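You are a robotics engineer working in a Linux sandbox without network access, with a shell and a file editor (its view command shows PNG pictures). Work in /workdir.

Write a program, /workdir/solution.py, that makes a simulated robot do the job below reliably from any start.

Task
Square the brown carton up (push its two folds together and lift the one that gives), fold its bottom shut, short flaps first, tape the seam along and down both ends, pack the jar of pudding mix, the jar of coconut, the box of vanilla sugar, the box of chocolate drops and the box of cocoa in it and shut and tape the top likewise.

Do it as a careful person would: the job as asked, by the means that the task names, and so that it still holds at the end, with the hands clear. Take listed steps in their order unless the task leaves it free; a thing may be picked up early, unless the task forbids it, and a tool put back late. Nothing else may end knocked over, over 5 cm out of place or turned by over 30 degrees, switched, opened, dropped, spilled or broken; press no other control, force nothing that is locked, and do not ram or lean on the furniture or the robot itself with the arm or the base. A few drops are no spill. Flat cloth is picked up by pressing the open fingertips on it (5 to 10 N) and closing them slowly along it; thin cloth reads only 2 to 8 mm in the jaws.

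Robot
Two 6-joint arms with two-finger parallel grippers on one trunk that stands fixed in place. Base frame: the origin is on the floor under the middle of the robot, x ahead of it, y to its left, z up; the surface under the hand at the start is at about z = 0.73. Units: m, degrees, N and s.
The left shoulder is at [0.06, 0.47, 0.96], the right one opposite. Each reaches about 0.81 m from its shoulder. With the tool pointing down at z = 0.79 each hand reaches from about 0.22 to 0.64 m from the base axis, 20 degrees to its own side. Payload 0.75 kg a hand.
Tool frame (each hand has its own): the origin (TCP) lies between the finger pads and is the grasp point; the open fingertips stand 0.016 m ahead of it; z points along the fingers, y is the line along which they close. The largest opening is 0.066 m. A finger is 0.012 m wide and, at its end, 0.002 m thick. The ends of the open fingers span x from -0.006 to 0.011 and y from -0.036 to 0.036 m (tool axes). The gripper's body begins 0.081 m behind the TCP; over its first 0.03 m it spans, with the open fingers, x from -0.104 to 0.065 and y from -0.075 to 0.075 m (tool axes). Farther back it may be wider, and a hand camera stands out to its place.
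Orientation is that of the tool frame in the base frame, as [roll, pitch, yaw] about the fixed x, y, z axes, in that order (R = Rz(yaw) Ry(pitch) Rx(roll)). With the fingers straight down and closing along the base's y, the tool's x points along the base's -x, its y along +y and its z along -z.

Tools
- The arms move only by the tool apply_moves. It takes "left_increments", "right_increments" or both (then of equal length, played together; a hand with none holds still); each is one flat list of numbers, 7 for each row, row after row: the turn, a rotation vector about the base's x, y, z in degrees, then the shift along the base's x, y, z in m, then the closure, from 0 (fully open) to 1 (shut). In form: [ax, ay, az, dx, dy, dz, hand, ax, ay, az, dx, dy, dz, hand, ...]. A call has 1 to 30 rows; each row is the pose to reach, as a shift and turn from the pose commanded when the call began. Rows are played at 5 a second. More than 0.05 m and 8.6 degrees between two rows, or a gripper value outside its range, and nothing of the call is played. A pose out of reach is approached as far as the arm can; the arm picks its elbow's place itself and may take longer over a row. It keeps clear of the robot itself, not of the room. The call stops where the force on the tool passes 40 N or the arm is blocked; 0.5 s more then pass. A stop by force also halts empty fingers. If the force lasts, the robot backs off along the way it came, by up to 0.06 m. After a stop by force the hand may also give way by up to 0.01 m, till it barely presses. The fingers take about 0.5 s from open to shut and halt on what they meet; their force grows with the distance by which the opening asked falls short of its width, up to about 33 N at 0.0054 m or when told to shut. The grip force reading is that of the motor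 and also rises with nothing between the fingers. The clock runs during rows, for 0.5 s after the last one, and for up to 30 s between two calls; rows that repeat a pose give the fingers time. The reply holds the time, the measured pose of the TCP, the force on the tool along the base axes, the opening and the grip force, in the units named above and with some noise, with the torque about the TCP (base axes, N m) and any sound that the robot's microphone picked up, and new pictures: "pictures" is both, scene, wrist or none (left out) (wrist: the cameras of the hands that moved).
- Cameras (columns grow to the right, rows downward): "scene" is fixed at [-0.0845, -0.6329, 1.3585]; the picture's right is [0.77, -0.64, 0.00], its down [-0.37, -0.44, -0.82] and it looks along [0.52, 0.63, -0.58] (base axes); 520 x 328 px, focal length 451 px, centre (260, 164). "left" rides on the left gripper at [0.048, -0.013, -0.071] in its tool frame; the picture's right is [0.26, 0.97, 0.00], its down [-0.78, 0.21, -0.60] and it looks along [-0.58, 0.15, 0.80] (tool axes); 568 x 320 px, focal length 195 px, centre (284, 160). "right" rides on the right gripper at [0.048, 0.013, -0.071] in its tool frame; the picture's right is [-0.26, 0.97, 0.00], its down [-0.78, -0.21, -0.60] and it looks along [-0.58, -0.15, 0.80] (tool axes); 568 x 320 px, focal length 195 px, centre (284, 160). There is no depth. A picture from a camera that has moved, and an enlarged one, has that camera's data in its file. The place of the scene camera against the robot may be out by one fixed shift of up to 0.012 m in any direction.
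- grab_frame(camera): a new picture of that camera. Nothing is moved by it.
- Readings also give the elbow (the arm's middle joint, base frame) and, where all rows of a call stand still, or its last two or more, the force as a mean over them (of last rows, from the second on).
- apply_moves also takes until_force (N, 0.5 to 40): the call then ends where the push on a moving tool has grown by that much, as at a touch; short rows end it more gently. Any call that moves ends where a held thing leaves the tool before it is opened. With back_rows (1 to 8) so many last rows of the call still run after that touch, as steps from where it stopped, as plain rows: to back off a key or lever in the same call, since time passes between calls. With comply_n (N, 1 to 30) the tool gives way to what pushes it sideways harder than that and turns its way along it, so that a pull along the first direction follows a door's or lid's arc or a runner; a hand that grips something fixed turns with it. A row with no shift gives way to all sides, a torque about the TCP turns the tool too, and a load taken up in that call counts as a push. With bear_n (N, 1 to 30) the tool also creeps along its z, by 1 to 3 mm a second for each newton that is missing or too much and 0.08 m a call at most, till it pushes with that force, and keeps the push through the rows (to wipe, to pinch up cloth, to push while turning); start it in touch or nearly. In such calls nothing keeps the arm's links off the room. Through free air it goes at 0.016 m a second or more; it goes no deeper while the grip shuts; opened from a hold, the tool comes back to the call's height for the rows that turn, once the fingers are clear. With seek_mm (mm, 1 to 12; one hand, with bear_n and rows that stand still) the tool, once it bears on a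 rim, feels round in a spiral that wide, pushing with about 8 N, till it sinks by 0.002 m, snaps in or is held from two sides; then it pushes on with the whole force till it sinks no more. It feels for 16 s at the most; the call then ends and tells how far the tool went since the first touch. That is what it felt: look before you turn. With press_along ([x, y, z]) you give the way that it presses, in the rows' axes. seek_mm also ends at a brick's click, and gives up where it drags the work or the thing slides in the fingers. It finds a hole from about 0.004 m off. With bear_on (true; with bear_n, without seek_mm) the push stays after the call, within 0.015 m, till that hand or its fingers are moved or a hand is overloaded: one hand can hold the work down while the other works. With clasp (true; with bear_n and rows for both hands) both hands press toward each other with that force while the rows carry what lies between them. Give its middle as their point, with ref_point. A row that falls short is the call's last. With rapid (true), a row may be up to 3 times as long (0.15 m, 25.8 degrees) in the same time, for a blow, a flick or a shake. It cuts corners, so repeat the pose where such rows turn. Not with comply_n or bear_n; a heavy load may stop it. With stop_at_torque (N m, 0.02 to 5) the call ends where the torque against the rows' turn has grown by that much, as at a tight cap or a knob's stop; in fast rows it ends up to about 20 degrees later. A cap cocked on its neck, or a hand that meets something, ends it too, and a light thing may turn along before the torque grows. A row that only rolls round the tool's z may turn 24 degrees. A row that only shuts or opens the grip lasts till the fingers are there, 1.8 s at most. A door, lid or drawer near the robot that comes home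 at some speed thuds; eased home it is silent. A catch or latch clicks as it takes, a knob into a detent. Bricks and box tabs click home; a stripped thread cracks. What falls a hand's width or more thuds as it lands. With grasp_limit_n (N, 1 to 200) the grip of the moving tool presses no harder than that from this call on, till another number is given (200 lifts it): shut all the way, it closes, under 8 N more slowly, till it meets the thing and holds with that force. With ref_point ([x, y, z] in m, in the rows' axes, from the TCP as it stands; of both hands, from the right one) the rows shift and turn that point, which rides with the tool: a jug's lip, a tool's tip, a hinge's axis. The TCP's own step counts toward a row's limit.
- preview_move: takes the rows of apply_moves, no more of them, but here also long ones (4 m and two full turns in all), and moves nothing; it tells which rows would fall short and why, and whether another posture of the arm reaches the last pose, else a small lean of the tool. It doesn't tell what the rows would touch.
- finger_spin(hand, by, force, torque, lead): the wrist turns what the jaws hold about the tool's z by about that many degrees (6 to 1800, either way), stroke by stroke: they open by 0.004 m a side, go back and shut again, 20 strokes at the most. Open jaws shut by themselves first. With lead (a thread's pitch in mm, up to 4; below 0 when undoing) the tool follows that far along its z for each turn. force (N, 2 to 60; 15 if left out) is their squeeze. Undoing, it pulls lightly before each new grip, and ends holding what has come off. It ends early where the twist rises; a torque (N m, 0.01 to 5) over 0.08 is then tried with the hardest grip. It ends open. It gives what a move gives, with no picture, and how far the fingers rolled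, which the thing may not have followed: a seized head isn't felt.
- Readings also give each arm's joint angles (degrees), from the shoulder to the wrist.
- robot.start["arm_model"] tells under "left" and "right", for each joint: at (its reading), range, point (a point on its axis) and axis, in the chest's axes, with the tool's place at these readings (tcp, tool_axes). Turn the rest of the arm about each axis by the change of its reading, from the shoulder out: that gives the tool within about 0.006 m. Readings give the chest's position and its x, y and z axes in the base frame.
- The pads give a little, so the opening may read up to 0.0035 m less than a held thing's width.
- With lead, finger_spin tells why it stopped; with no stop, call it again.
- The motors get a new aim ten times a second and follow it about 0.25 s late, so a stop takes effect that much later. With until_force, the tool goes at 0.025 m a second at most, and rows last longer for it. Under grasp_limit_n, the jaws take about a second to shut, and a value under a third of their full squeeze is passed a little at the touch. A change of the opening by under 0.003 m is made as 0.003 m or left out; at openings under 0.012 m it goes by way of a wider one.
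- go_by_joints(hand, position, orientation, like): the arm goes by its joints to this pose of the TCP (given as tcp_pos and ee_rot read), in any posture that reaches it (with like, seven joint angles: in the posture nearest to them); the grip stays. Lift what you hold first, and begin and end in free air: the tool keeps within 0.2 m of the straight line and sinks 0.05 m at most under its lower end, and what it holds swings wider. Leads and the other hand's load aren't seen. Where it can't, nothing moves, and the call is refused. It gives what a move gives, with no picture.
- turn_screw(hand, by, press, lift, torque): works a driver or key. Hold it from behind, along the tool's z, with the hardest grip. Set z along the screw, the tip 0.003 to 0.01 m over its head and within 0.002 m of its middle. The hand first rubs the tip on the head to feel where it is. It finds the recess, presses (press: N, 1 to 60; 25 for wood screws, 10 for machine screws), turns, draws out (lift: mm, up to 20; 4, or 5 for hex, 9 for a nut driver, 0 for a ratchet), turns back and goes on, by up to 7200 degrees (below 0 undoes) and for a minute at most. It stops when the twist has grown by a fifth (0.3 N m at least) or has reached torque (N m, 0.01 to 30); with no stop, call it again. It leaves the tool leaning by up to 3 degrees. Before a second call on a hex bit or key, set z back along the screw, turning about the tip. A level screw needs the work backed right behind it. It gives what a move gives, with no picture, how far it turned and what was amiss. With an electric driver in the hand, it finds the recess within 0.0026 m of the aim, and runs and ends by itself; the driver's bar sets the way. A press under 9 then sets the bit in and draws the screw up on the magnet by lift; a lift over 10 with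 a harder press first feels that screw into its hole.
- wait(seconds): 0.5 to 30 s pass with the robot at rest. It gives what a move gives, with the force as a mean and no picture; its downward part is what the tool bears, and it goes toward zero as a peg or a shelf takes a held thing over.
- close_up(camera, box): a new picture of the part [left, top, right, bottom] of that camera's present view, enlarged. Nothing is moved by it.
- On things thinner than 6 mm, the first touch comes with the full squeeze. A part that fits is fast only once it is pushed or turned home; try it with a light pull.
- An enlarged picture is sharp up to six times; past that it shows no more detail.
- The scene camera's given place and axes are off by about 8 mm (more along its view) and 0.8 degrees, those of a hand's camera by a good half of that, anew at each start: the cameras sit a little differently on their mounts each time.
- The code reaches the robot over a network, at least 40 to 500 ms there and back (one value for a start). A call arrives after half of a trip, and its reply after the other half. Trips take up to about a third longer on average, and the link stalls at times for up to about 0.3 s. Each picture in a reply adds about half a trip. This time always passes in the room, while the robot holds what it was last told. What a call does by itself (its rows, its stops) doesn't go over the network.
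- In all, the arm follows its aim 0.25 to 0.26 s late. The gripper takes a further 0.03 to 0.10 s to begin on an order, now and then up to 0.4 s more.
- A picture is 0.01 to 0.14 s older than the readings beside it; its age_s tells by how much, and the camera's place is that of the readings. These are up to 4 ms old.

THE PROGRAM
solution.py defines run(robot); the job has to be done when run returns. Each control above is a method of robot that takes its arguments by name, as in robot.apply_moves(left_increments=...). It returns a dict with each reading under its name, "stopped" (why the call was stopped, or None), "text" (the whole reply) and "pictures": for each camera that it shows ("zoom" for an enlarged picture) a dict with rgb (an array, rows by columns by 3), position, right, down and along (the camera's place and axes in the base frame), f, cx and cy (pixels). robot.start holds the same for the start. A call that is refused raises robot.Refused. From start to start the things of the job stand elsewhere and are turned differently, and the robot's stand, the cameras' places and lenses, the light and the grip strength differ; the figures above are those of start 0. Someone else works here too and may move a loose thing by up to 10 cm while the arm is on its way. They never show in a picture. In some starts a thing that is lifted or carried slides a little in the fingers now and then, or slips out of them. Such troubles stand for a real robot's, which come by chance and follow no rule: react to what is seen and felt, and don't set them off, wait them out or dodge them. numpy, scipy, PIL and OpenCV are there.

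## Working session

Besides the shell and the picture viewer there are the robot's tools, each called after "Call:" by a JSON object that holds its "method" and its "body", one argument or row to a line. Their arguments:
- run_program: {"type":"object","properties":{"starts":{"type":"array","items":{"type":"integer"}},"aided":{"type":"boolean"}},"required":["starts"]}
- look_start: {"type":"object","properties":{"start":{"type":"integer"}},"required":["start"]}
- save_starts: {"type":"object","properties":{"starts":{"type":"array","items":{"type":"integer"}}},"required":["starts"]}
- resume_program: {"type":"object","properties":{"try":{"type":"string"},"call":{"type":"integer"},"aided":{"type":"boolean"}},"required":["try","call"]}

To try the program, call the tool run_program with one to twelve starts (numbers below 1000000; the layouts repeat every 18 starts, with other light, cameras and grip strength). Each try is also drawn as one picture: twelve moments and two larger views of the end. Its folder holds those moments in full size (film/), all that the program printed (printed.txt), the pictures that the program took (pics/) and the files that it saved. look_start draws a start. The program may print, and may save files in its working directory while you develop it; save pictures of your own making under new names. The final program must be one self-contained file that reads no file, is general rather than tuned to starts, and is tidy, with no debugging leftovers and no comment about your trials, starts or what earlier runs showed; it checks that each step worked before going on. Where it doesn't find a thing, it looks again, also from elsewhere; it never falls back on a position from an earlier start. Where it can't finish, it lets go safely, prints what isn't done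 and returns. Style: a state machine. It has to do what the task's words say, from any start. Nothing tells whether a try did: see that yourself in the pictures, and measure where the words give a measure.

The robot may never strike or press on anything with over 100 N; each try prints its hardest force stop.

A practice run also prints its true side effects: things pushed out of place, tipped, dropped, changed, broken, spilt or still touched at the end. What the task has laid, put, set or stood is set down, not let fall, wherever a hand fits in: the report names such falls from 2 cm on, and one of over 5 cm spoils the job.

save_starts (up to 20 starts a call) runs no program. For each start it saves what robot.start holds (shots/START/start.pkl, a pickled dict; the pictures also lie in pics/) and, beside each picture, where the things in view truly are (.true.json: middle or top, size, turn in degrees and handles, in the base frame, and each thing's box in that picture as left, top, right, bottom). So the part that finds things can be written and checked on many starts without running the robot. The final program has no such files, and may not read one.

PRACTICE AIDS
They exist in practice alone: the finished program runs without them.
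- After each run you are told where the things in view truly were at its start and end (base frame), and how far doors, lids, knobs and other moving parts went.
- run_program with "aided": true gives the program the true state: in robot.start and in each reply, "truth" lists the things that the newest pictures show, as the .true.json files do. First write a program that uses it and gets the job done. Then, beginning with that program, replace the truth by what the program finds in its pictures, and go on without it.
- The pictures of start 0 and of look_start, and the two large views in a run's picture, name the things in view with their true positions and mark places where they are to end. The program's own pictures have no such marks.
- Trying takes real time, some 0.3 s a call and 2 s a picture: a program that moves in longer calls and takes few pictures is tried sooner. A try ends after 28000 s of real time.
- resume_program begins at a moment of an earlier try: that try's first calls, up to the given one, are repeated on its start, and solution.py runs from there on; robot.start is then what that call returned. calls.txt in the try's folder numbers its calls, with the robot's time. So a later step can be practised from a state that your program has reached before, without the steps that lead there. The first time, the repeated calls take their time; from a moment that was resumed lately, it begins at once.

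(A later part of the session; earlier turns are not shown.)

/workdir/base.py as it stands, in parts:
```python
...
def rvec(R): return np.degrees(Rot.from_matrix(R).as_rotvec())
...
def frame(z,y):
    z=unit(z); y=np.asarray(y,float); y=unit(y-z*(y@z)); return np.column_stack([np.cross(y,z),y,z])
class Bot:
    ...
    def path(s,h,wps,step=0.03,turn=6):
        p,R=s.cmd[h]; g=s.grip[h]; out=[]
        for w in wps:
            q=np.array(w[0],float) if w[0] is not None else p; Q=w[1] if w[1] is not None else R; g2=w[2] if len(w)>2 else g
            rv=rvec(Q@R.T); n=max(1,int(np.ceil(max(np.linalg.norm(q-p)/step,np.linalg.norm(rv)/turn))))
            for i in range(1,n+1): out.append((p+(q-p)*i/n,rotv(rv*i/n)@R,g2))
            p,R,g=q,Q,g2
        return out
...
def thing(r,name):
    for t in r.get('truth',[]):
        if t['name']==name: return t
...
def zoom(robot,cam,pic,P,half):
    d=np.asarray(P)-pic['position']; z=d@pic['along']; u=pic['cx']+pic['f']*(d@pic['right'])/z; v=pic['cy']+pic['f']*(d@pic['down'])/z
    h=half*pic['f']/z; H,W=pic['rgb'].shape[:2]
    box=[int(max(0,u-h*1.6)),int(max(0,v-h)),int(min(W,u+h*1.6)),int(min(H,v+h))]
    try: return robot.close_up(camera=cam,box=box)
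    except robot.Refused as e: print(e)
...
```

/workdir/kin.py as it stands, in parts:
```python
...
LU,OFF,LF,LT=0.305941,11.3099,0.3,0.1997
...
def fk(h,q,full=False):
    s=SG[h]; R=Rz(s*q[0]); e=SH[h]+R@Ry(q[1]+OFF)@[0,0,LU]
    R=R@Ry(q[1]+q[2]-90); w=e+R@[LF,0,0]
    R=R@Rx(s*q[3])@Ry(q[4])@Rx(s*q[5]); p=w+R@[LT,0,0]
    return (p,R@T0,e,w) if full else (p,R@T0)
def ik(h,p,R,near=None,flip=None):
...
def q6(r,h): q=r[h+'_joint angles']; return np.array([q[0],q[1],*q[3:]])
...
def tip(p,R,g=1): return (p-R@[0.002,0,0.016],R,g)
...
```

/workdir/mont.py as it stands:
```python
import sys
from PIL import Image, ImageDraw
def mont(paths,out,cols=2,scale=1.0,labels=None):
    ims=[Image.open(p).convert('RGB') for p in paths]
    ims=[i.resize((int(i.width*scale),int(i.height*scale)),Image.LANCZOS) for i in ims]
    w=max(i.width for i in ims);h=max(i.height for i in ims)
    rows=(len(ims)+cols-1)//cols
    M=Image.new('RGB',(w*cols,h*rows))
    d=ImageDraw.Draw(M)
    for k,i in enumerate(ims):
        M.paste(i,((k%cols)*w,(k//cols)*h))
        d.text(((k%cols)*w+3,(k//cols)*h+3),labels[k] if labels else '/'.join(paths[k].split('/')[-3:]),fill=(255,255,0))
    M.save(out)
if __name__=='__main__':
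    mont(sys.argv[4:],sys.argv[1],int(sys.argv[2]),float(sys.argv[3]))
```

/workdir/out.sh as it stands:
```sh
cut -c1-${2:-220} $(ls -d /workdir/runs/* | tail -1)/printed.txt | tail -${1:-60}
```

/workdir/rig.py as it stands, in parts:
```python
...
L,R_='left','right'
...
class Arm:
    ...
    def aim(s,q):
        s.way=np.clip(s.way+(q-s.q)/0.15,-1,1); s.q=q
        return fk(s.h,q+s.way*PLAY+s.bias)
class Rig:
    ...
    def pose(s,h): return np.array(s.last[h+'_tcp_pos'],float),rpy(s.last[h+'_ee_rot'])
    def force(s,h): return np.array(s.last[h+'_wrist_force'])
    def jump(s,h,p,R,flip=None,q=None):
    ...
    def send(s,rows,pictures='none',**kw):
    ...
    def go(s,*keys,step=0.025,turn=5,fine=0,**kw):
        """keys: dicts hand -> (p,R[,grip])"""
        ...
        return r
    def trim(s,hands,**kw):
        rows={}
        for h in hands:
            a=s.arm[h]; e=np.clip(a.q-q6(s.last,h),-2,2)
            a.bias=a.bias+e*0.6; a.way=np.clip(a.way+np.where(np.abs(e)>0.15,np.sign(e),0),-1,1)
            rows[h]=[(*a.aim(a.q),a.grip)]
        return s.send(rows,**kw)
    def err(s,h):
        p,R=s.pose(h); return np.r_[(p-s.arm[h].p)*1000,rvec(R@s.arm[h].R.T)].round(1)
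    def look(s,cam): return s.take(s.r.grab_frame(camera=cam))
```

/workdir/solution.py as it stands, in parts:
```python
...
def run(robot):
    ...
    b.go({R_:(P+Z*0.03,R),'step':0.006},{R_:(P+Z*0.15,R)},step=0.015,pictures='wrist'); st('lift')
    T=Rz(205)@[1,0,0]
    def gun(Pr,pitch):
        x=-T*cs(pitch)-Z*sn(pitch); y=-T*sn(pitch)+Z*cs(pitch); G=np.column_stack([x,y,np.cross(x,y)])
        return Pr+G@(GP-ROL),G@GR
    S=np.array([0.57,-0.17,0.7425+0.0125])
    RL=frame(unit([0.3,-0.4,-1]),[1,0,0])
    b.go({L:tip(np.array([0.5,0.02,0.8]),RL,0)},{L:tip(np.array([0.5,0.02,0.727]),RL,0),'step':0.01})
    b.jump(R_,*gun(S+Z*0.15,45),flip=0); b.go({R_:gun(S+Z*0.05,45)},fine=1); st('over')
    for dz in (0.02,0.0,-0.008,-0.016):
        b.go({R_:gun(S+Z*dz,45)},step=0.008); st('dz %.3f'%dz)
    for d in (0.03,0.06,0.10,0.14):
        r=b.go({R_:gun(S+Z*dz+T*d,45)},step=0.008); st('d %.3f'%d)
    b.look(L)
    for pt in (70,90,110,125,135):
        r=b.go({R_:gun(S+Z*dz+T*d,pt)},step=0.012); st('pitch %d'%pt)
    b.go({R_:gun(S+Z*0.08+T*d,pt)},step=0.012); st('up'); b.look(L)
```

```bash
cd /workdir; python3 - <<'E'
s=open('/workdir/rig.py').read()
s=s.replace("    def trim(s","""    def swing(s,goals,speed=1.0,**kw):
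        \"\"\"goals: hand -> list of joint vectors\"\"\"
        rows={}
        for h,qs in goals.items():
            a=s.arm[h]; rows[h]=[]
            for q in qs:
                q0=a.q; T=[fk(h,q0+(q-q0)*t) for t in np.linspace(0,1,11)]
                d=max(max(np.linalg.norm(x[0]-y[0])/0.03,np.linalg.norm(rvec(x[1]@y[1].T))/6) for x,y in zip(T,T[1:]))*10
                n=int(np.ceil(max(d,np.abs(q-q0).max()/10,1)/speed))
                rows[h]+=[(*a.aim(q0+(q-q0)*i/n),a.grip) for i in range(1,n+1)]
            a.p,a.R=fk(h,a.q)
        n=max(len(v) for v in rows.values())
        r=s.send({h:v+v[-1:]*(n-len(v)) for h,v in rows.items()},**kw)
        for h in goals:
            if np.abs(q6(r,h)-s.arm[h].q).max()>6: print('SWING OFF',h,q6(r,h),s.arm[h].q)
        return r
    def trim(s""")
open('/workdir/rig.py','w').write(s)
s=open('/workdir/solution.py').read()
s=s.replace("b.jump(R_,*gun(S+Z*0.15,45),flip=0);","b.swing({R_:[np.array([0,-15,120,0,-15,0.]),np.array([0,-15,110,0,20,0.]),ik(R_,*gun(S+Z*0.15,45),flip=0)]});")
open('/workdir/solution.py','w').write(s)
E
```

```text
(no output)
```

Call:
{"method": "run_program", "body": {
  "starts": [2],
  "aided": true
}}

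```text
start 2: the program ran to its end; ended at 53 s after 47 calls; force stops 0; side effects: carton left is still touched; tape gun is still touched; picture: runs/029_start2/film.png
truly, at the start (base frame, m): jar of pudding mix middle [0.364, 0.154, 0.763], turned 10.0 degrees; brown carton inside top [0.43, -0.065, 0.808], turned -90.0 degrees; jar of coconut middle [0.508, 0.354, 0.763], turned 98.0 degrees; box of vanilla sugar middle [0.673, 0.207, 0.748], turned -110.0 degrees; box of chocolate drops middle [0.559, 0.189, 0.749], turned 48.0 degrees; box of cocoa middle [0.37, 0.32, 0.761], turned -13.0 degrees; brown carton front bottom flap middle [0.386, -0.065, 0.732], turned to 0.0 degrees (shut 90.0, open 0.0); brown carton left bottom flap middle [0.39, -0.03, 0.738], turned to 0.0 degrees (shut 90.0, open 0.0); brown carton back bottom flap middle [0.386, -0.215, 0.741], turned to 0.0 degrees (shut 90.0, open 0.0); brown carton left wall middle [0.475, -0.03, 0.738], turned to 2.0 degrees (shut 90.0, open 0.0); brown carton back wall middle [0.475, -0.215, 0.741], turned to 178.0 degrees (shut 90.0, open 0.0); brown carton left top flap middle [0.56, -0.03, 0.738], turned to 0.0 degrees (shut 90.0, open 0.0); brown carton front top flap middle [0.564, -0.065, 0.732], turned to 0.0 degrees (shut 90.0, open 0.0); brown carton back top flap middle [0.564, -0.215, 0.741], turned to 0.0 degrees (shut 90.0, open 0.0)
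truly, at the end (base frame, m): brown carton middle [0.484, -0.076, 0.732], turned -92.0 degrees; jar of pudding mix middle [0.364, 0.154, 0.763], turned 10.0 degrees; brown carton inside top [0.44, -0.075, 0.808], turned -92.0 degrees; jar of coconut middle [0.508, 0.354, 0.763], turned 98.0 degrees; box of vanilla sugar middle [0.673, 0.207, 0.748], turned -110.0 degrees; box of chocolate drops middle [0.559, 0.189, 0.749], turned 48.0 degrees; box of cocoa middle [0.37, 0.32, 0.761], turned -13.0 degrees; red tape gun middle [0.528, -0.189, 0.856], turned -153.0 degrees; brown carton left wall middle [0.485, -0.041, 0.738], turned to 2.0 degrees (shut 90.0, open 0.0); brown carton left top flap middle [0.57, -0.043, 0.738], turned to 0.0 degrees (shut 90.0, open 0.0); brown carton front top flap middle [0.573, -0.078, 0.732], turned to 0.1 degrees (shut 90.0, open 0.0); brown carton left bottom flap middle [0.4, -0.038, 0.738], turned to 0.0 degrees (shut 90.0, open 0.0); brown carton front bottom flap middle [0.395, -0.073, 0.732], turned to 0.1 degrees (shut 90.0, open 0.0); brown carton back top flap middle [0.569, -0.228, 0.741], turned to 0.5 degrees (shut 90.0, open 0.0); brown carton back wall middle [0.48, -0.226, 0.741], turned to 178.0 degrees (shut 90.0, open 0.0); brown carton back bottom flap middle [0.391, -0.223, 0.74], turned to 0.4 degrees (shut 90.0, open 0.0)
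truly, parts that move: brown carton front bottom flap turns from 90 (shut) to 0 (open) degrees: 0 at the start, 0 to 0.1 on the way, 0.1 at the end; brown carton left bottom flap turns from 90 (shut) to 0 (open) degrees: 0 at the start, 0 to 0 on the way, 0 at the end; brown carton back bottom flap turns from 90 (shut) to 0 (open) degrees: 0 at the start, 0 to 0.4 on the way, 0.4 at the end; brown carton left wall turns from 90 (shut) to 0 (open) degrees: 2 at the start, 2 to 2 on the way, 2 at the end; brown carton back wall turns from 90 (shut) to 0 (open) degrees: 178 at the start, 178 to 178 on the way, 178 at the end; brown carton left top flap turns from 90 (shut) to 0 (open) degrees: 0 at the start, 0 to 0 on the way, 0 at the end; brown carton front top flap turns from 90 (shut) to 0 (open) degrees: 0 at the start, 0 to 0.1 on the way, 0.1 at the end; brown carton back top flap turns from 90 (shut) to 0 (open) degrees: 0 at the start, 0 to 0.6 on the way, 0.5 at the end
[ 11.  27. 108.  82.  62.  -4.] []
d 0.030 c [-0.003  0.003  0.002] h [-0.096 -0.016  0.001] 90 F [13.3  3.7 -4. ] [-0.09, -0.65, -0.21] op 0.022 [ 3.4  0.3  6.1  0.7 -2.4  0.2] [ 10.  24. 115.  83.  62.  -8.] []
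d 0.060 c [-0.003  0.003  0.002] h [-0.096 -0.016  0.001] 90 F [12.5  3.  -3.8] [-0.07, -0.67, -0.17] op 0.022 [ 3.1  0.9  6.   0.7 -2.6  0.2] [  9.  20. 122.  84.  62. -12.] []
d 0.100 c [-0.003  0.002  0.002] h [-0.096 -0.016  0.001] 90 F [11.8  4.3 -6.2] [-0.14, -0.51, -0.27] op 0.022 [ 3.  -0.6  6.8  0.7 -2.2 -0. ] [  6.  16. 130.  84.  63. -16.] []
d 0.140 c [-0.002  0.002  0.001] h [-0.095 -0.016  0.001] 90 F [11.   2.6 -4.8] [-0.01, -0.58, -0.25] op 0.022 [ 2.9 -0.3  5.6  0.5 -3.1  0.3] [  4.  11. 138.  84.  64. -21.] []
pitch 70 c [-0.005  0.003  0.001] h [-0.098 -0.017  0.   ] 90 F [-10.6  -2.2   4.8] [0.03, -0.57, -0.27] op 0.022 [ 0.4  1.6  8.4  1.2 -2.3  0.5] [ 10.  17. 110.  62.  69.  31.] []
pitch 90 c [-0.006  0.001 -0.   ] h [-0.1   -0.016 -0.003] 90 F [-14.1  -2.6   7.2] [0.01, 0.08, -0.25] op 0.022 [-0.6  2.7 10.5  1.5 -0.6 -0.5] [14. 33. 81. 53. 83. 63.] []
pitch 110 c [-0.006 -0.002  0.   ] h [-0.099 -0.016 -0.002] 89 F [-27.   -7.3   4. ] [-0.23, 0.38, -0.22] op 0.022 [-2.2  0.7  5.9  0.7  0.9 -0.5] [ 16.  62.  33.  52. 107.  97.] []
MARGIN ('right', None, array([ 0.5341, -0.1812,  0.8985]))
SHORT : row 1 (row 1: joint 2 at its end (1 is at the shoulder); short by 0.006 m and 1.0 degrees)
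right joints allow a turn about the tool's z of: [70.0, -270.0]
che
STOP short
pitch 125 c [-0.006 -0.004  0.001] h [-0.1   -0.015 -0.002] 89 F [-19.9  -4.6   6.9] [-0.31, 0.56, -0.24] op 0.0223 [0. 0. 0. 0. 0. 0.] [ 16.  70.  20.  53. 111. 105.] []
MARGIN ('right', None, array([ 0.5371, -0.1789,  0.893 ]))
SHORT : row 1 (row 1: joint 2 at its end (1 is at the shoulder); short by 0.011 m and 3.0 degrees)
right joints allow a turn about the tool's z of: [70.0, -270.0]
che
STOP short
pitch 135 c [-0.006 -0.004  0.001] h [-0.1   -0.015 -0.002] 89 F [-18.7  -4.3   5.7] [-0.29, 0.55, -0.26] op 0.0223 [0. 0. 0. 0. 0. 0.] [ 16.  70.  20.  54. 111. 105.] []
MARGIN ('right', None, array([ 0.5373, -0.1789,  0.9066]))
SHORT : row 1 (row 1: joint 2 at its end (1 is at the shoulder); short by 0.01 m and 3.0 degrees)
right joints allow a turn about the tool's z of: [70.0, -270.0]
ches
STOP short
up c [-0.005 -0.004  0.001] h [-0.1   -0.015 -0.002] 89 F [-10.1  -2.4   6.5] [-0.1, 0.64, -0.15] op 0.0223 [0. 0. 0. 0. 0. 0.] [ 16.  70.  20.  53. 111. 105.] []
```

```bash
cd /workdir; sh out.sh 40 200 | head -10; ls runs/029_start2/pics | grep left.png; python3 mont.py view/m.png 2 1.5 $(ls runs/029_start2/pics/*left.png | tail -2) runs/029_start2/film/{06,11}_*
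```

```text
at c [-0.003  0.001 -0.001] h [-0.096 -0.016 -0.001] 0 F [ 2.4 -1.4  5.7] [-0.14, 0.51, 0.05] op 0.0659 [ 2.9 -0.5  1.1 -0.1 -0.3 -0.1] [-12.  28. 134. -37. -22.  17.] []
shut c [-0.002 -0.004 -0.001] h [-0.097 -0.02  -0.001] 0 F [1.1 0.4 6.2] [-0.35, 0.52, -0.12] op 0.022 [ 2.7  0.4  1.2 -0.  -0.4  0.3] [-12.  28. 134. -37. -22.  18.] []
lift c [-0.003 -0.003 -0.002] h [-0.096 -0.019 -0.   ] 2 F [  1.6   1.8 -12.9] [-0.31, 0.08, -0.22] op 0.022 [-6.  -1.8 -9.1  0.8  0.7  0.3] [ -13.    1.  132. -129.  -19.  112.] []
over c [-0.002  0.002  0.001] h [-0.096 -0.014  0.002] 91 F [ 1.6  0.5 -2.8] [-0.41, 0.13, -0.25] op 0.022 [-0.9 -0.7 -4.4 -0.4  0.7 -0.2] [ 11.  20. 106.  76.  63.  10.] []
dz 0.020 c [-0.002  0.002  0.001] h [-0.096 -0.015  0.002] 91 F [3.1 0.  2.3] [0.02, 0.38, 0.32] op 0.022 [-3.  -0.6 -4.4 -0.4  0.7 -0. ] [ 11.  24. 107.  78.  62.   4.] []
dz 0.000 c [-0.003  0.002  0.001] h [-0.096 -0.015  0.001] 91 F [ 2.9 -0.3  3. ] [0.11, 0.18, 0.33] op 0.022 [-2.5 -0.3 -2.  -0.1  0.1  0.3] [ 11.  26. 108.  80.  62.   0.] []
dz -0.008 c [-0.002  0.002  0.001] h [-0.096 -0.014  0.002] 91 F [ 1.3 -1.3  4.9] [0.21, -0.09, 0.32] op 0.022 [-0.9 -0.1  2.9  0.2 -1.2  0.2] [ 11.  27. 108.  81.  62.  -2.] []
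dz -0.016 c [-0.003  0.002  0.001] h [-0.096 -0.015  0.001] 90 F [ 1.6 -1.6  8.9] [0.36, -0.44, 0.29] op 0.022 [ 0.5  1.2  7.5  0.6 -2.5  0.4] [ 11.  27. 108.  82.  62.  -4.] []
d 0.030 c [-0.003  0.003  0.002] h [-0.096 -0.016  0.001] 90 F [13.3  3.7 -4. ] [-0.09, -0.65, -0.21] op 0.022 [ 3.4  0.3  6.1  0.7 -2.4  0.2] [ 10.  24. 115.  83.  62.  -8.] []
d 0.060 c [-0.003  0.003  0.002] h [-0.096 -0.016  0.001] 90 F [12.5  3.  -3.8] [-0.07, -0.67, -0.17] op 0.022 [ 3.1  0.9  6.   0.7 -2.6  0.2] [  9.  20. 122.  84.  62. -12.] []
000_left.png
037_left.png
050_left.png
```

View /workdir/view/m.png

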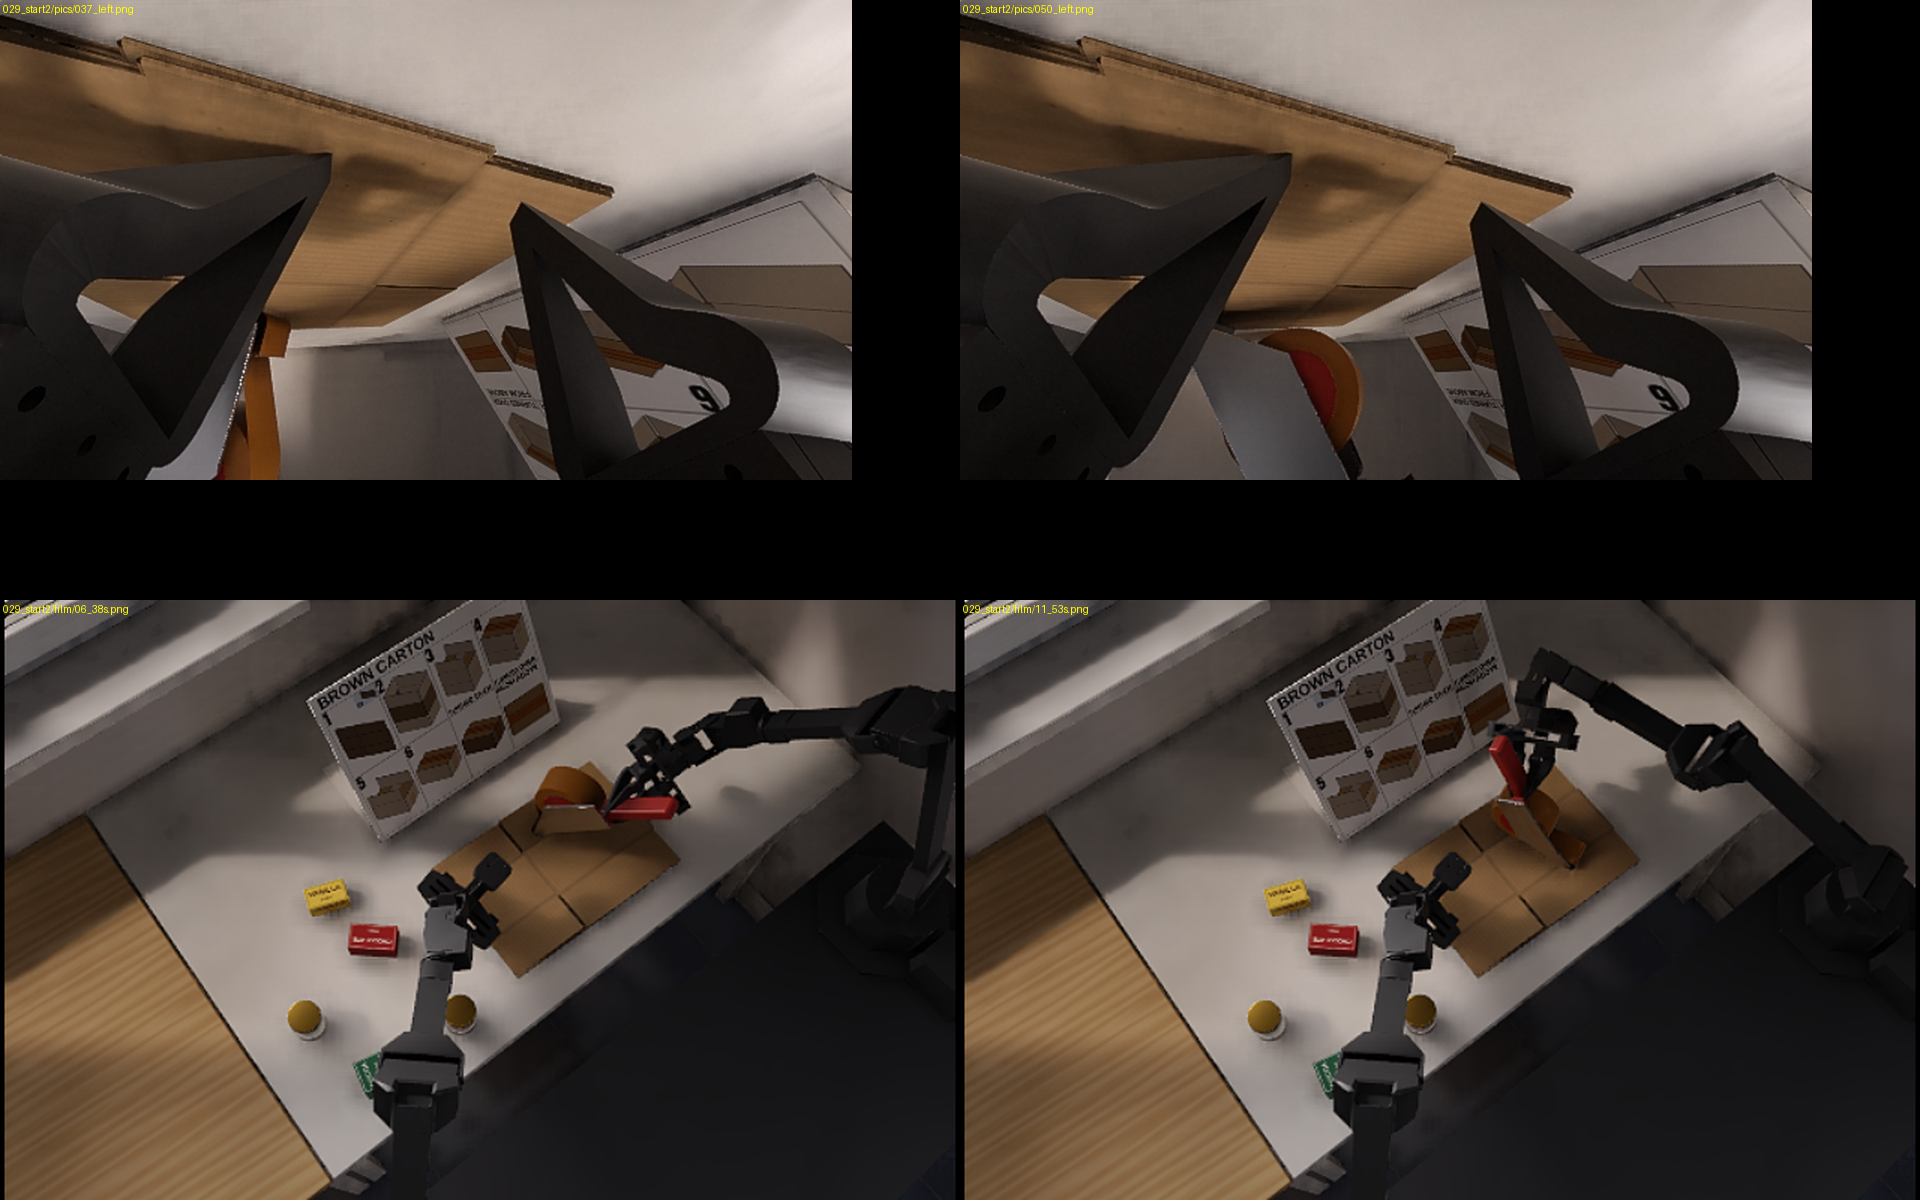

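```bash
cd /workdir; cat > solution.py <<'E'
import sys; sys.path.insert(0,'/workdir')
from rig import *
def run(robot):
    b=Rig(robot)
    b.jump(L,np.array([0.35,0.25,1.05]),DOWN)
    b.jump(R_,np.array([0.35,-0.5,1.0]),DOWN)
    g=thing(b.look('right'),'red tape gun')
    GP=np.array([-0.047,-0.0176,-0.005]); GR=Ry(-38)@DOWN; ROL=np.array([0.141,-0.05,0])
    G=Rz(g['yaw']); P=np.array(g['centre'])+G@GP; R=G@GR
    def st(tag):
        r=b.look(L); zoom(robot,L,r['pictures'][L],np.array([0.47,-0.03,0.76]),0.07)
        print(tag,'F',b.force(R_),b.last['right_torque'],'op',b.last['right_opening'],b.err(R_),q6(b.last,R_).round(),[x['name'] for x in r['truth'] if 'tape' in x['name']])
    b.jump(R_,P+Z*0.06,R,q=ik(R_,P+Z*0.06,R,np.array([0,20,130,0,-20,0.])))
    b.go({R_:(P,R)},step=0.015,fine=1)
    b.go({R_:(P,R,1),'rows':4},{R_:(P+Z*0.03,R),'step':0.006},{R_:(P+Z*0.15,R)},step=0.015)
    T=Rz(180)@[1,0,0]
    def gun(Pr,pitch):
        x=-T*cs(pitch)-Z*sn(pitch); y=-T*sn(pitch)+Z*cs(pitch); G=np.column_stack([x,y,np.cross(x,y)])
        return Pr+G@(GP-ROL),G@GR
    S=np.array([0.49,-0.03,0.740+0.0125])
    b.swing({R_:[np.array([0,-15,120,0,-15,0.]),np.array([0,-15,110,0,20,0.]),ik(R_,*gun(S+Z*0.15,70),flip=0)]})
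    b.jump(L,*aim(L,S,-70,30,0.22))
    b.go({R_:gun(S+Z*0.03,70)},fine=1); st('over')
    dz=-0.016
    b.go({R_:gun(S+Z*dz,70)},step=0.008); st('dz %.3f'%dz)
    for d in (0.03,0.06,0.10):
        r=b.go({R_:gun(S+Z*dz+T*d,70)},step=0.008); st('d %.3f'%d); print(r['text'][-200:])
    b.go({R_:gun(S+Z*0.04+T*d,70)},step=0.012); st('up')
E
```

```text
(no output)
```

Call:
{"method": "run_program", "body": {
  "starts": [2],
  "aided": true
}}

```text
start 2: the program ran to its end; ended at 37 s after 29 calls; force stops 0; side effects: tape gun is still touched; picture: runs/030_start2/film.png
truly, at the start (base frame, m): jar of pudding mix middle [0.364, 0.154, 0.763], turned 10.0 degrees; brown carton inside top [0.43, -0.065, 0.808], turned -90.0 degrees; jar of coconut middle [0.508, 0.354, 0.763], turned 98.0 degrees; box of vanilla sugar middle [0.673, 0.207, 0.748], turned -110.0 degrees; box of chocolate drops middle [0.559, 0.189, 0.749], turned 48.0 degrees; box of cocoa middle [0.37, 0.32, 0.761], turned -13.0 degrees; brown carton front bottom flap middle [0.386, -0.065, 0.732], turned to 0.0 degrees (shut 90.0, open 0.0); brown carton left bottom flap middle [0.39, -0.03, 0.738], turned to 0.0 degrees (shut 90.0, open 0.0); brown carton back bottom flap middle [0.386, -0.215, 0.741], turned to 0.0 degrees (shut 90.0, open 0.0); brown carton left wall middle [0.475, -0.03, 0.738], turned to 2.0 degrees (shut 90.0, open 0.0); brown carton back wall middle [0.475, -0.215, 0.741], turned to 178.0 degrees (shut 90.0, open 0.0); brown carton left top flap middle [0.56, -0.03, 0.738], turned to 0.0 degrees (shut 90.0, open 0.0); brown carton front top flap middle [0.564, -0.065, 0.732], turned to 0.0 degrees (shut 90.0, open 0.0); brown carton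 back top flap middle [0.564, -0.215, 0.741], turned to 0.0 degrees (shut 90.0, open 0.0)
truly, at the end (base frame, m): brown carton middle [0.475, -0.065, 0.732], turned -90.0 degrees; jar of pudding mix middle [0.364, 0.154, 0.763], turned 10.0 degrees; brown carton inside top [0.43, -0.065, 0.808], turned -90.0 degrees; jar of coconut middle [0.508, 0.354, 0.763], turned 98.0 degrees; box of vanilla sugar middle [0.673, 0.207, 0.748], turned -110.0 degrees; box of chocolate drops middle [0.559, 0.189, 0.749], turned 48.0 degrees; box of cocoa middle [0.37, 0.32, 0.761], turned -13.0 degrees; red tape gun middle [0.388, -0.033, 0.934], turned -3.0 degrees; brown carton left wall middle [0.475, -0.03, 0.738], turned to 2.0 degrees (shut 90.0, open 0.0); brown carton left top flap middle [0.56, -0.03, 0.738], turned to 0.0 degrees (shut 90.0, open 0.0); brown carton left bottom flap middle [0.39, -0.03, 0.738], turned to 0.4 degrees (shut 90.0, open 0.0); brown carton front top flap middle [0.564, -0.065, 0.732], turned to 0.0 degrees (shut 90.0, open 0.0); brown carton front bottom flap middle [0.386, -0.065, 0.732], turned to 0.0 degrees (shut 90.0, open 0.0); brown carton back bottom flap middle [0.386, -0.215, 0.741], turned to 0.0 degrees (shut 90.0, open 0.0); brown carton back wall middle [0.475, -0.215, 0.741], turned to 178.0 degrees (shut 90.0, open 0.0); brown carton back top flap middle [0.564, -0.215, 0.741], turned to 0.0 degrees (shut 90.0, open 0.0)
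truly, parts that move: brown carton front bottom flap turns from 90 (shut) to 0 (open) degrees: 0 at the start, 0 to 0 on the way, 0 at the end; brown carton left bottom flap turns from 90 (shut) to 0 (open) degrees: 0 at the start, 0 to 0.4 on the way, 0.4 at the end; brown carton back bottom flap turns from 90 (shut) to 0 (open) degrees: 0 at the start, 0 to 0 on the way, 0 at the end; brown carton left wall turns from 90 (shut) to 0 (open) degrees: 2 at the start, 2 to 2 on the way, 2 at the end; brown carton back wall turns from 90 (shut) to 0 (open) degrees: 178 at the start, 178 to 178 on the way, 178 at the end; brown carton left top flap turns from 90 (shut) to 0 (open) degrees: 0 at the start, 0 to 0 on the way, 0 at the end; brown carton front top flap turns from 90 (shut) to 0 (open) degrees: 0 at the start, 0 to 0 on the way, 0 at the end; brown carton back top flap turns from 90 (shut) to 0 (open) degrees: 0 at the start, 0 to 0 on the way, 0 at the end
over F [ 0.5  0.5 -4.5] [-0.08, 0.39, 0.32] op 0.022 [  0.3  -2.6 -10.3  -0.6   0.9  -0.3] [39. 26. 89. 62. 33. 76.] ['red tape gun']
dz -0.016 F [1.8 0.8 9.6] [-0.12, 0.19, 0.33] op 0.022 [ 3.6 -0.7 13.2  0.8 -1.3 -0.1] [39. 28. 91. 72. 30. 63.] ['red tape gun']
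d 0.030 F [13.   9.1  0.9] [0.0, -0.19, 0.35] op 0.022 [ 4.6 -0.4 12.9  0.5 -2.2  0.3] [41. 24. 98. 76. 27. 58.] ['red tape gun']
bow: [0.1941, -0.352, 1.208]
right joints allow a turn about the tool's z of: [110.0, -230.0]
chest position: [0.0, -0.0, 0.9599]
chest axes: [[1.0, 0.0, 0.0001], [0.0, 1.0, 0.0], [-0.0001, 0.0, 1.0]]
d 0.060 F [11.7  8.4  2. ] [0.03, -0.21, 0.36] op 0.022 [ 4.2 -0.7 12.6  0.5 -2.3  0.3] [ 44.  21. 104.  82.  25.  54.] ['red tape gun']
ht_elbow: [0.1768, -0.3572, 1.2188]
right joints allow a turn about the tool's z of: [120.0, -230.0]
chest position: [0.0, -0.0, 0.9599]
chest axes: [[1.0, 0.0, 0.0], [0.0, 1.0, 0.0], [0.0, 0.0, 1.0]]
d 0.100 F [10.4  8.8  0.5] [0.1, -0.18, 0.36] op 0.022 [ 5.4 -1.6 13.   0.8 -1.9  0.2] [ 48.  17. 110.  90.  22.  47.] ['red tape gun']
ght_elbow: [0.1559, -0.363, 1.2301]
right joints allow a turn about the tool's z of: [130.0, -220.0]
chest position: [0.0, -0.0, 0.9599]
chest axes: [[1.0, 0.0, 0.0], [0.0, 1.0, 0.0], [0.0, 0.0, 1.0]]
up F [  0.8   1.7 -12.3] [0.04, -0.03, -0.31] op 0.022 [ -1.   -2.3 -10.   -0.9   0.6  -0.1] [ 48.  13. 108.  68.  23.  73.] ['red tape gun']
```

```bash
cd /workdir; ls runs/030_start2/pics | grep png; python3 mont.py view/m.png 3 0.8 $(ls runs/030_start2/pics/*zoom*.png)
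```

```text
000_left.png
000_right.png
000_scene.png
003_right.png
017_left.png
018_zoom.png
020_left.png
021_zoom.png
024_left.png
025_zoom.png
027_left.png
028_zoom.png
031_left.png
032_zoom.png
034_left.png
035_zoom.png
```

View /workdir/view/m.png

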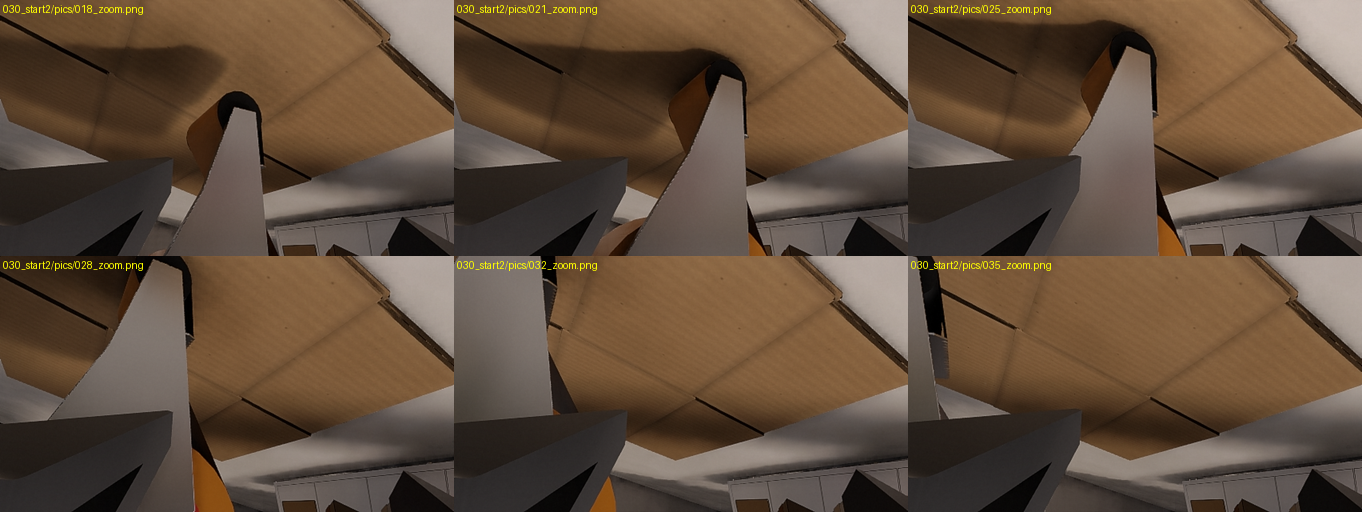

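```bash
cd /workdir; python3 - <<'E'
s=open('solution.py').read()
s=s[:s.index("    S=np.array([0.49")].replace("T=Rz(180)","T=Rz(80)").replace("np.array([0.47,-0.03,0.76]),0.07","np.array([0.475,-0.22,0.76]),0.07")
s+="""    S=np.array([0.475,-0.26,0.7425+0.0125])
    for pt in (140,110,80,50): print(pt,ik(R_,*gun(S,pt),flip=0),ik(R_,*gun(S,pt),flip=1))
    b.swing({R_:[np.array([0,-15,120,0,-15,0.]),ik(R_,*gun(S+Z*0.1,135),np.array([0,0,120,0,-20,-45.]))]})
    b.jump(L,*aim(L,S,-60,25,0.3))
    b.go({R_:gun(S+Z*0.03,135)},fine=1); st('over')
    dz=-0.022
    b.go({R_:gun(S+Z*dz,135)},step=0.008); st('dz %.3f'%dz)
    for d,pt in ((0.02,135),(0.03,120),(0.05,90),(0.09,60)):
        r=b.go({R_:gun(S+Z*dz+T*d,pt)},step=0.008); st('d %.3f'%d)
    b.go({R_:gun(S+Z*0.04+T*d,pt)},step=0.012); st('up')
"""
open('solution.py','w').write(s)
E
```

```text
(no output)
```

Call:
{"method": "run_program", "body": {
  "starts": [2],
  "aided": true
}}

```text
start 2: the program ran to its end; ended at 37 s after 32 calls; force stops 0; side effects: tape gun is still touched; picture: runs/031_start2/film.png
truly, at the start (base frame, m): jar of pudding mix middle [0.364, 0.154, 0.763], turned 10.0 degrees; brown carton inside top [0.43, -0.065, 0.808], turned -90.0 degrees; jar of coconut middle [0.508, 0.354, 0.763], turned 98.0 degrees; box of vanilla sugar middle [0.673, 0.207, 0.748], turned -110.0 degrees; box of chocolate drops middle [0.559, 0.189, 0.749], turned 48.0 degrees; box of cocoa middle [0.37, 0.32, 0.761], turned -13.0 degrees; brown carton front bottom flap middle [0.386, -0.065, 0.732], turned to 0.0 degrees (shut 90.0, open 0.0); brown carton left bottom flap middle [0.39, -0.03, 0.738], turned to 0.0 degrees (shut 90.0, open 0.0); brown carton back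 bottom flap middle [0.386, -0.215, 0.741], turned to 0.0 degrees (shut 90.0, open 0.0); brown carton left wall middle [0.475, -0.03, 0.738], turned to 2.0 degrees (shut 90.0, open 0.0); brown carton back wall middle [0.475, -0.215, 0.741], turned to 178.0 degrees (shut 90.0, open 0.0); brown carton left top flap middle [0.56, -0.03, 0.738], turned to 0.0 degrees (shut 90.0, open 0.0); brown carton front top flap middle [0.564, -0.065, 0.732], turned to 0.0 degrees (shut 90.0, open 0.0); brown carton back top flap middle [0.564, -0.215, 0.741], turned to 0.0 degrees (shut 90.0, open 0.0)
truly, at the end (base frame, m): jar of pudding mix middle [0.364, 0.154, 0.763], turned 10.0 degrees; brown carton inside top [0.43, -0.068, 0.812], turned -90.0 degrees; jar of coconut middle [0.508, 0.354, 0.763], turned 98.0 degrees; box of vanilla sugar middle [0.673, 0.207, 0.748], turned -110.0 degrees; box of chocolate drops middle [0.559, 0.189, 0.749], turned 48.0 degrees; box of cocoa middle [0.37, 0.32, 0.761], turned -13.0 degrees; red tape gun middle [0.471, -0.318, 0.855], turned 85.0 degrees; brown carton front bottom flap middle [0.386, -0.065, 0.736], turned to -0.0 degrees (shut 90.0, open 0.0); brown carton left bottom flap middle [0.39, -0.03, 0.743], turned to 0.0 degrees (shut 90.0, open 0.0); brown carton left wall middle [0.475, -0.03, 0.743], turned to 2.0 degrees (shut 90.0, open 0.0); brown carton back bottom flap middle [0.386, -0.215, 0.739], turned to 0.0 degrees (shut 90.0, open 0.0); brown carton back wall middle [0.475, -0.215, 0.739], turned to 178.0 degrees (shut 90.0, open 0.0); brown carton left top flap middle [0.56, -0.03, 0.743], turned to 0.0 degrees (shut 90.0, open 0.0); brown carton front top flap middle [0.564, -0.065, 0.736], turned to -0.0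 degrees (shut 90.0, open 0.0); brown carton back top flap middle [0.564, -0.215, 0.739], turned to 0.0 degrees (shut 90.0, open 0.0); carton leaflet middle [0.804, -0.14, 0.863], turned -90.0 degrees
truly, parts that move: brown carton front bottom flap turns from 90 (shut) to 0 (open) degrees: 0 at the start, 0 to 0 on the way, -0 at the end; brown carton left bottom flap turns from 90 (shut) to 0 (open) degrees: 0 at the start, 0 to 0 on the way, 0 at the end; brown carton back bottom flap turns from 90 (shut) to 0 (open) degrees: 0 at the start, 0 to 0 on the way, 0 at the end; brown carton left wall turns from 90 (shut) to 0 (open) degrees: 2 at the start, 2 to 2 on the way, 2 at the end; brown carton back wall turns from 90 (shut) to 0 (open) degrees: 178 at the start, 178 to 178 on the way, 178 at the end; brown carton left top flap turns from 90 (shut) to 0 (open) degrees: 0 at the start, 0 to 0 on the way, 0 at the end; brown carton front top flap turns from 90 (shut) to 0 (open) degrees: 0 at the start, 0 to 0 on the way, -0 at the end; brown carton back top flap turns from 90 (shut) to 0 (open) degrees: 0 at the start, 0 to 0 on the way, 0 at the end
140 [ -4.8417  19.4008 148.1813 151.1075  55.6416  63.0227] [  -4.8417   19.4008  148.1813  -28.8925  -55.6416 -116.9773]
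110 [  22.8708    0.3251  137.8458 -127.5032   18.4323  -15.6481] [ 22.8708   0.3251 137.8458  52.4968 -18.4323 164.3519]
80 [ 43.8505  13.148  111.7507 -68.1304  48.9034 -85.7761] [ 43.8505  13.148  111.7507 111.8696 -48.9034  94.2239]
50 [  54.1564   39.7805   77.6354  -64.2924   78.1164 -111.8974] [ 54.1564  39.7805  77.6354 115.7076 -78.1164  68.1026]
over F [-10.3   2.4   2.1] [-0.25, 0.18, -0.14] op 0.022 [-3.7  1.3 -3.6 -0.3  0.7  0.5] [  -0.    6.  148.  -28.  -40. -115.] ['red tape gun']
dz -0.022 F [-10.3  -1.2  18.8] [0.06, 0.42, 0.07] op 0.022 [ 7.6 -0.8 14.4  1.5 -2.3 -0.4] [  -1.   18.  147.  -23.  -53. -122.] ['red tape gun']
d 0.020 F [-9.3 -6.3 15.6] [0.02, -0.47, 0.08] op 0.022 [ 9.  -3.  15.1  0.6 -2.9 -0.5] [   4.   19.  146.  -17.  -53. -124.] ['red tape gun']
d 0.030 F [-1.9 -2.2 -8.9] [0.64, -0.57, -0.05] op 0.022 [ 3.   0.6  5.5  2.6 -0.7 -1.2] [  20.    9.  141.   14.  -29. -149.] ['red tape gun']
MARGIN ('right', array([  43.4396,   15.2355,  113.9972,  105.875 ,  -41.1514, -250.9918]), array([ 0.483 , -0.2435,  0.921 ]))
SHORT : row 4 (row 4: joint 6 at its end (1 is at the shoulder); short by 0.005 m and 2.0 degrees)
right joints allow a turn about the tool's z of: [350.0, 0.0]
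chest
STOP short
d 0.050 F [-2.9 -3.9 -2.3] [0.73, 0.04, 0.09] op 0.022 [0. 0. 0. 0. 0. 0.] [  26.    8.  137.   38.  -25. -173.] ['red tape gun']
MARGIN ('right', array([  56.1059,   47.0988,   62.7336,  120.0406,  -77.5031, -290.5008]), array([ 0.507 , -0.1073,  0.912 ]))
SHORT : row 1 (row 1: joint 6 at its end (1 is at the shoulder); short by 0.011 m and 1.0 degrees)
right joints allow a turn about the tool's z of: [350.0, 0.0]
chest
STOP short
d 0.090 F [-8.  -5.1 -0.2] [0.19, -0.23, -0.03] op 0.022 [0. 0. 0. 0. 0. 0.] [  27.    8.  136.   39.  -25. -176.] ['red tape gun']
MARGIN ('right', array([  56.1059,   42.9971,   58.1523,  121.3966,  -81.9452, -298.0854]), array([ 0.507 , -0.1073,  0.974 ]))
SHORT : row 1 (row 1: joint 6 at its end (1 is at the shoulder); short by 0.018 m and 2.0 degrees)
right joints allow a turn about the tool's z of: [350.0, 0.0]
chest
STOP short
up F [-10.8  -3.1  -0.7] [0.08, -0.37, -0.21] op 0.022 [0. 0. 0. 0. 0. 0.] [  27.    8.  136.   38.  -25. -176.] ['red tape gun']
```

```bash
cd /workdir; python3 mont.py view/m.png 4 0.6 $(ls runs/031_start2/pics/*zoom*.png)
```

```text
(no output)
```

View /workdir/view/m.png

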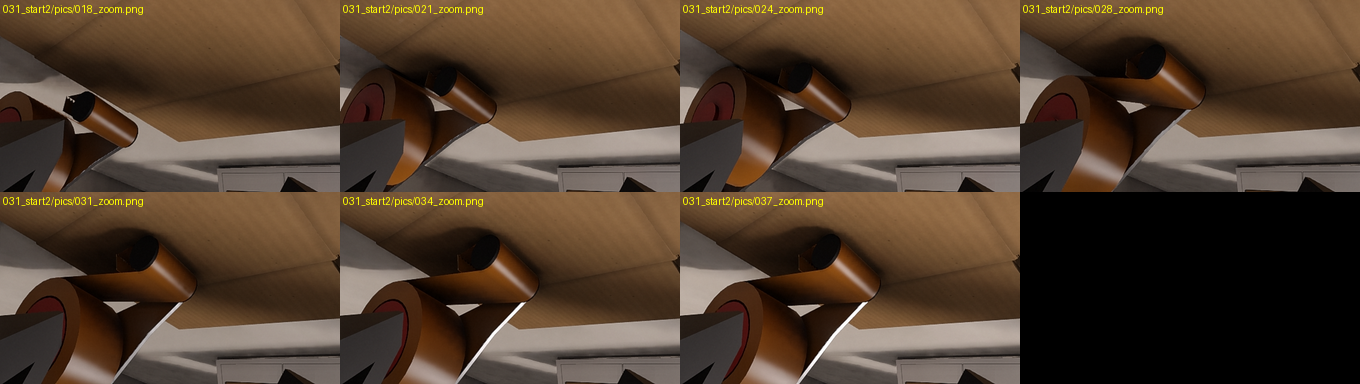

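```bash
cd /workdir
cat > solution.py <<'E'
import sys; sys.path.insert(0,'/workdir')
from rig import *
def run(robot):
    b=Rig(robot); r=robot.start
    def fr(r):
        t=thing(r,'brown carton inside'); G=Rz(t['yaw']+90); return np.array([*t['top'][:2],0.73])+0.045*G[:,0],*G.T
    C,u,v,z=fr(r)
    RL=frame(-v*sn(45)-z*cs(45),v); RR=frame(v*sn(45)-z*cs(45),v)
    b.jump(L,*tip(C+v*0.125+z*0.1,RL)[:2]); b.jump(R_,*tip(C-v*0.28+z*0.1,RR)[:2])
    for hr in (0.0065,0.005,0.008,0.0035,0.0095):
        C,u,v,z=fr(b.look('scene'))
        pl=C+v*0.118; pr=C-v*0.275
        b.go({L:tip(pl+z*0.015,RL),R_:tip(pr+z*0.015,RR)},{L:tip(pl-z*0.005,RL),R_:tip(pr-z*0.005,RR),'step':0.005})
        z0=b.pose(R_)[0][2]; zl=b.pose(L)[0][2]; dz=z0-tip(pr,RR)[0][2]
        pr=pr+z*(hr+dz)
        b.go({L:tip(pl-v*0.014-z*0.003,RL),R_:tip(pr+v*0.008,RR),'step':0.004},fine=0)
        b.trim([R_]); 
        b.go({R_:tip(pr+v*0.016,RR)},step=0.003); z1=b.pose(R_)[0][2]
        for d in np.arange(0.020,0.06,0.003):
            r=b.go({R_:tip(pr+v*d,RR),L:tip(pl-v*(0.014+(d-0.02)*0.5)-z*0.003,RL)})
            if r['stopped'] or np.linalg.norm(b.force(L))>34 or np.linalg.norm(b.force(R_))>34: break
        r=b.look('scene')
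        print('h',hr,'dz',round(dz,4),'real',round(z1-z0,4),round(b.pose(R_)[0][2]-z0,4),'L',round(b.pose(L)[0][2]-zl,4),round(d,3),b.force(L),b.force(R_),tr(r).split('lw=')[-1][:4],b.err(L),b.err(R_))
        b.go({R_:tip(pr+v*(d+0.001)+z*0.02,RR)},step=0.003); r=b.look('scene')
        print('   lift',b.force(L),b.force(R_),tr(r).split('lw=')[-1][:4])
        w=thing(r,'brown carton left wall') or thing(r,'brown carton back wall')
        if 4<w['now']<176: break
        b.go({R_:tip(pr+v*0.02,RR),L:tip(pl-v*0.012,RL)},{R_:tip(pr,RR),L:tip(pl+z*0.005,RL)},{R_:tip(pr+z*0.02,RR),L:tip(pl+z*0.02,RL)},step=0.006)
E
```

```text
(no output)
```

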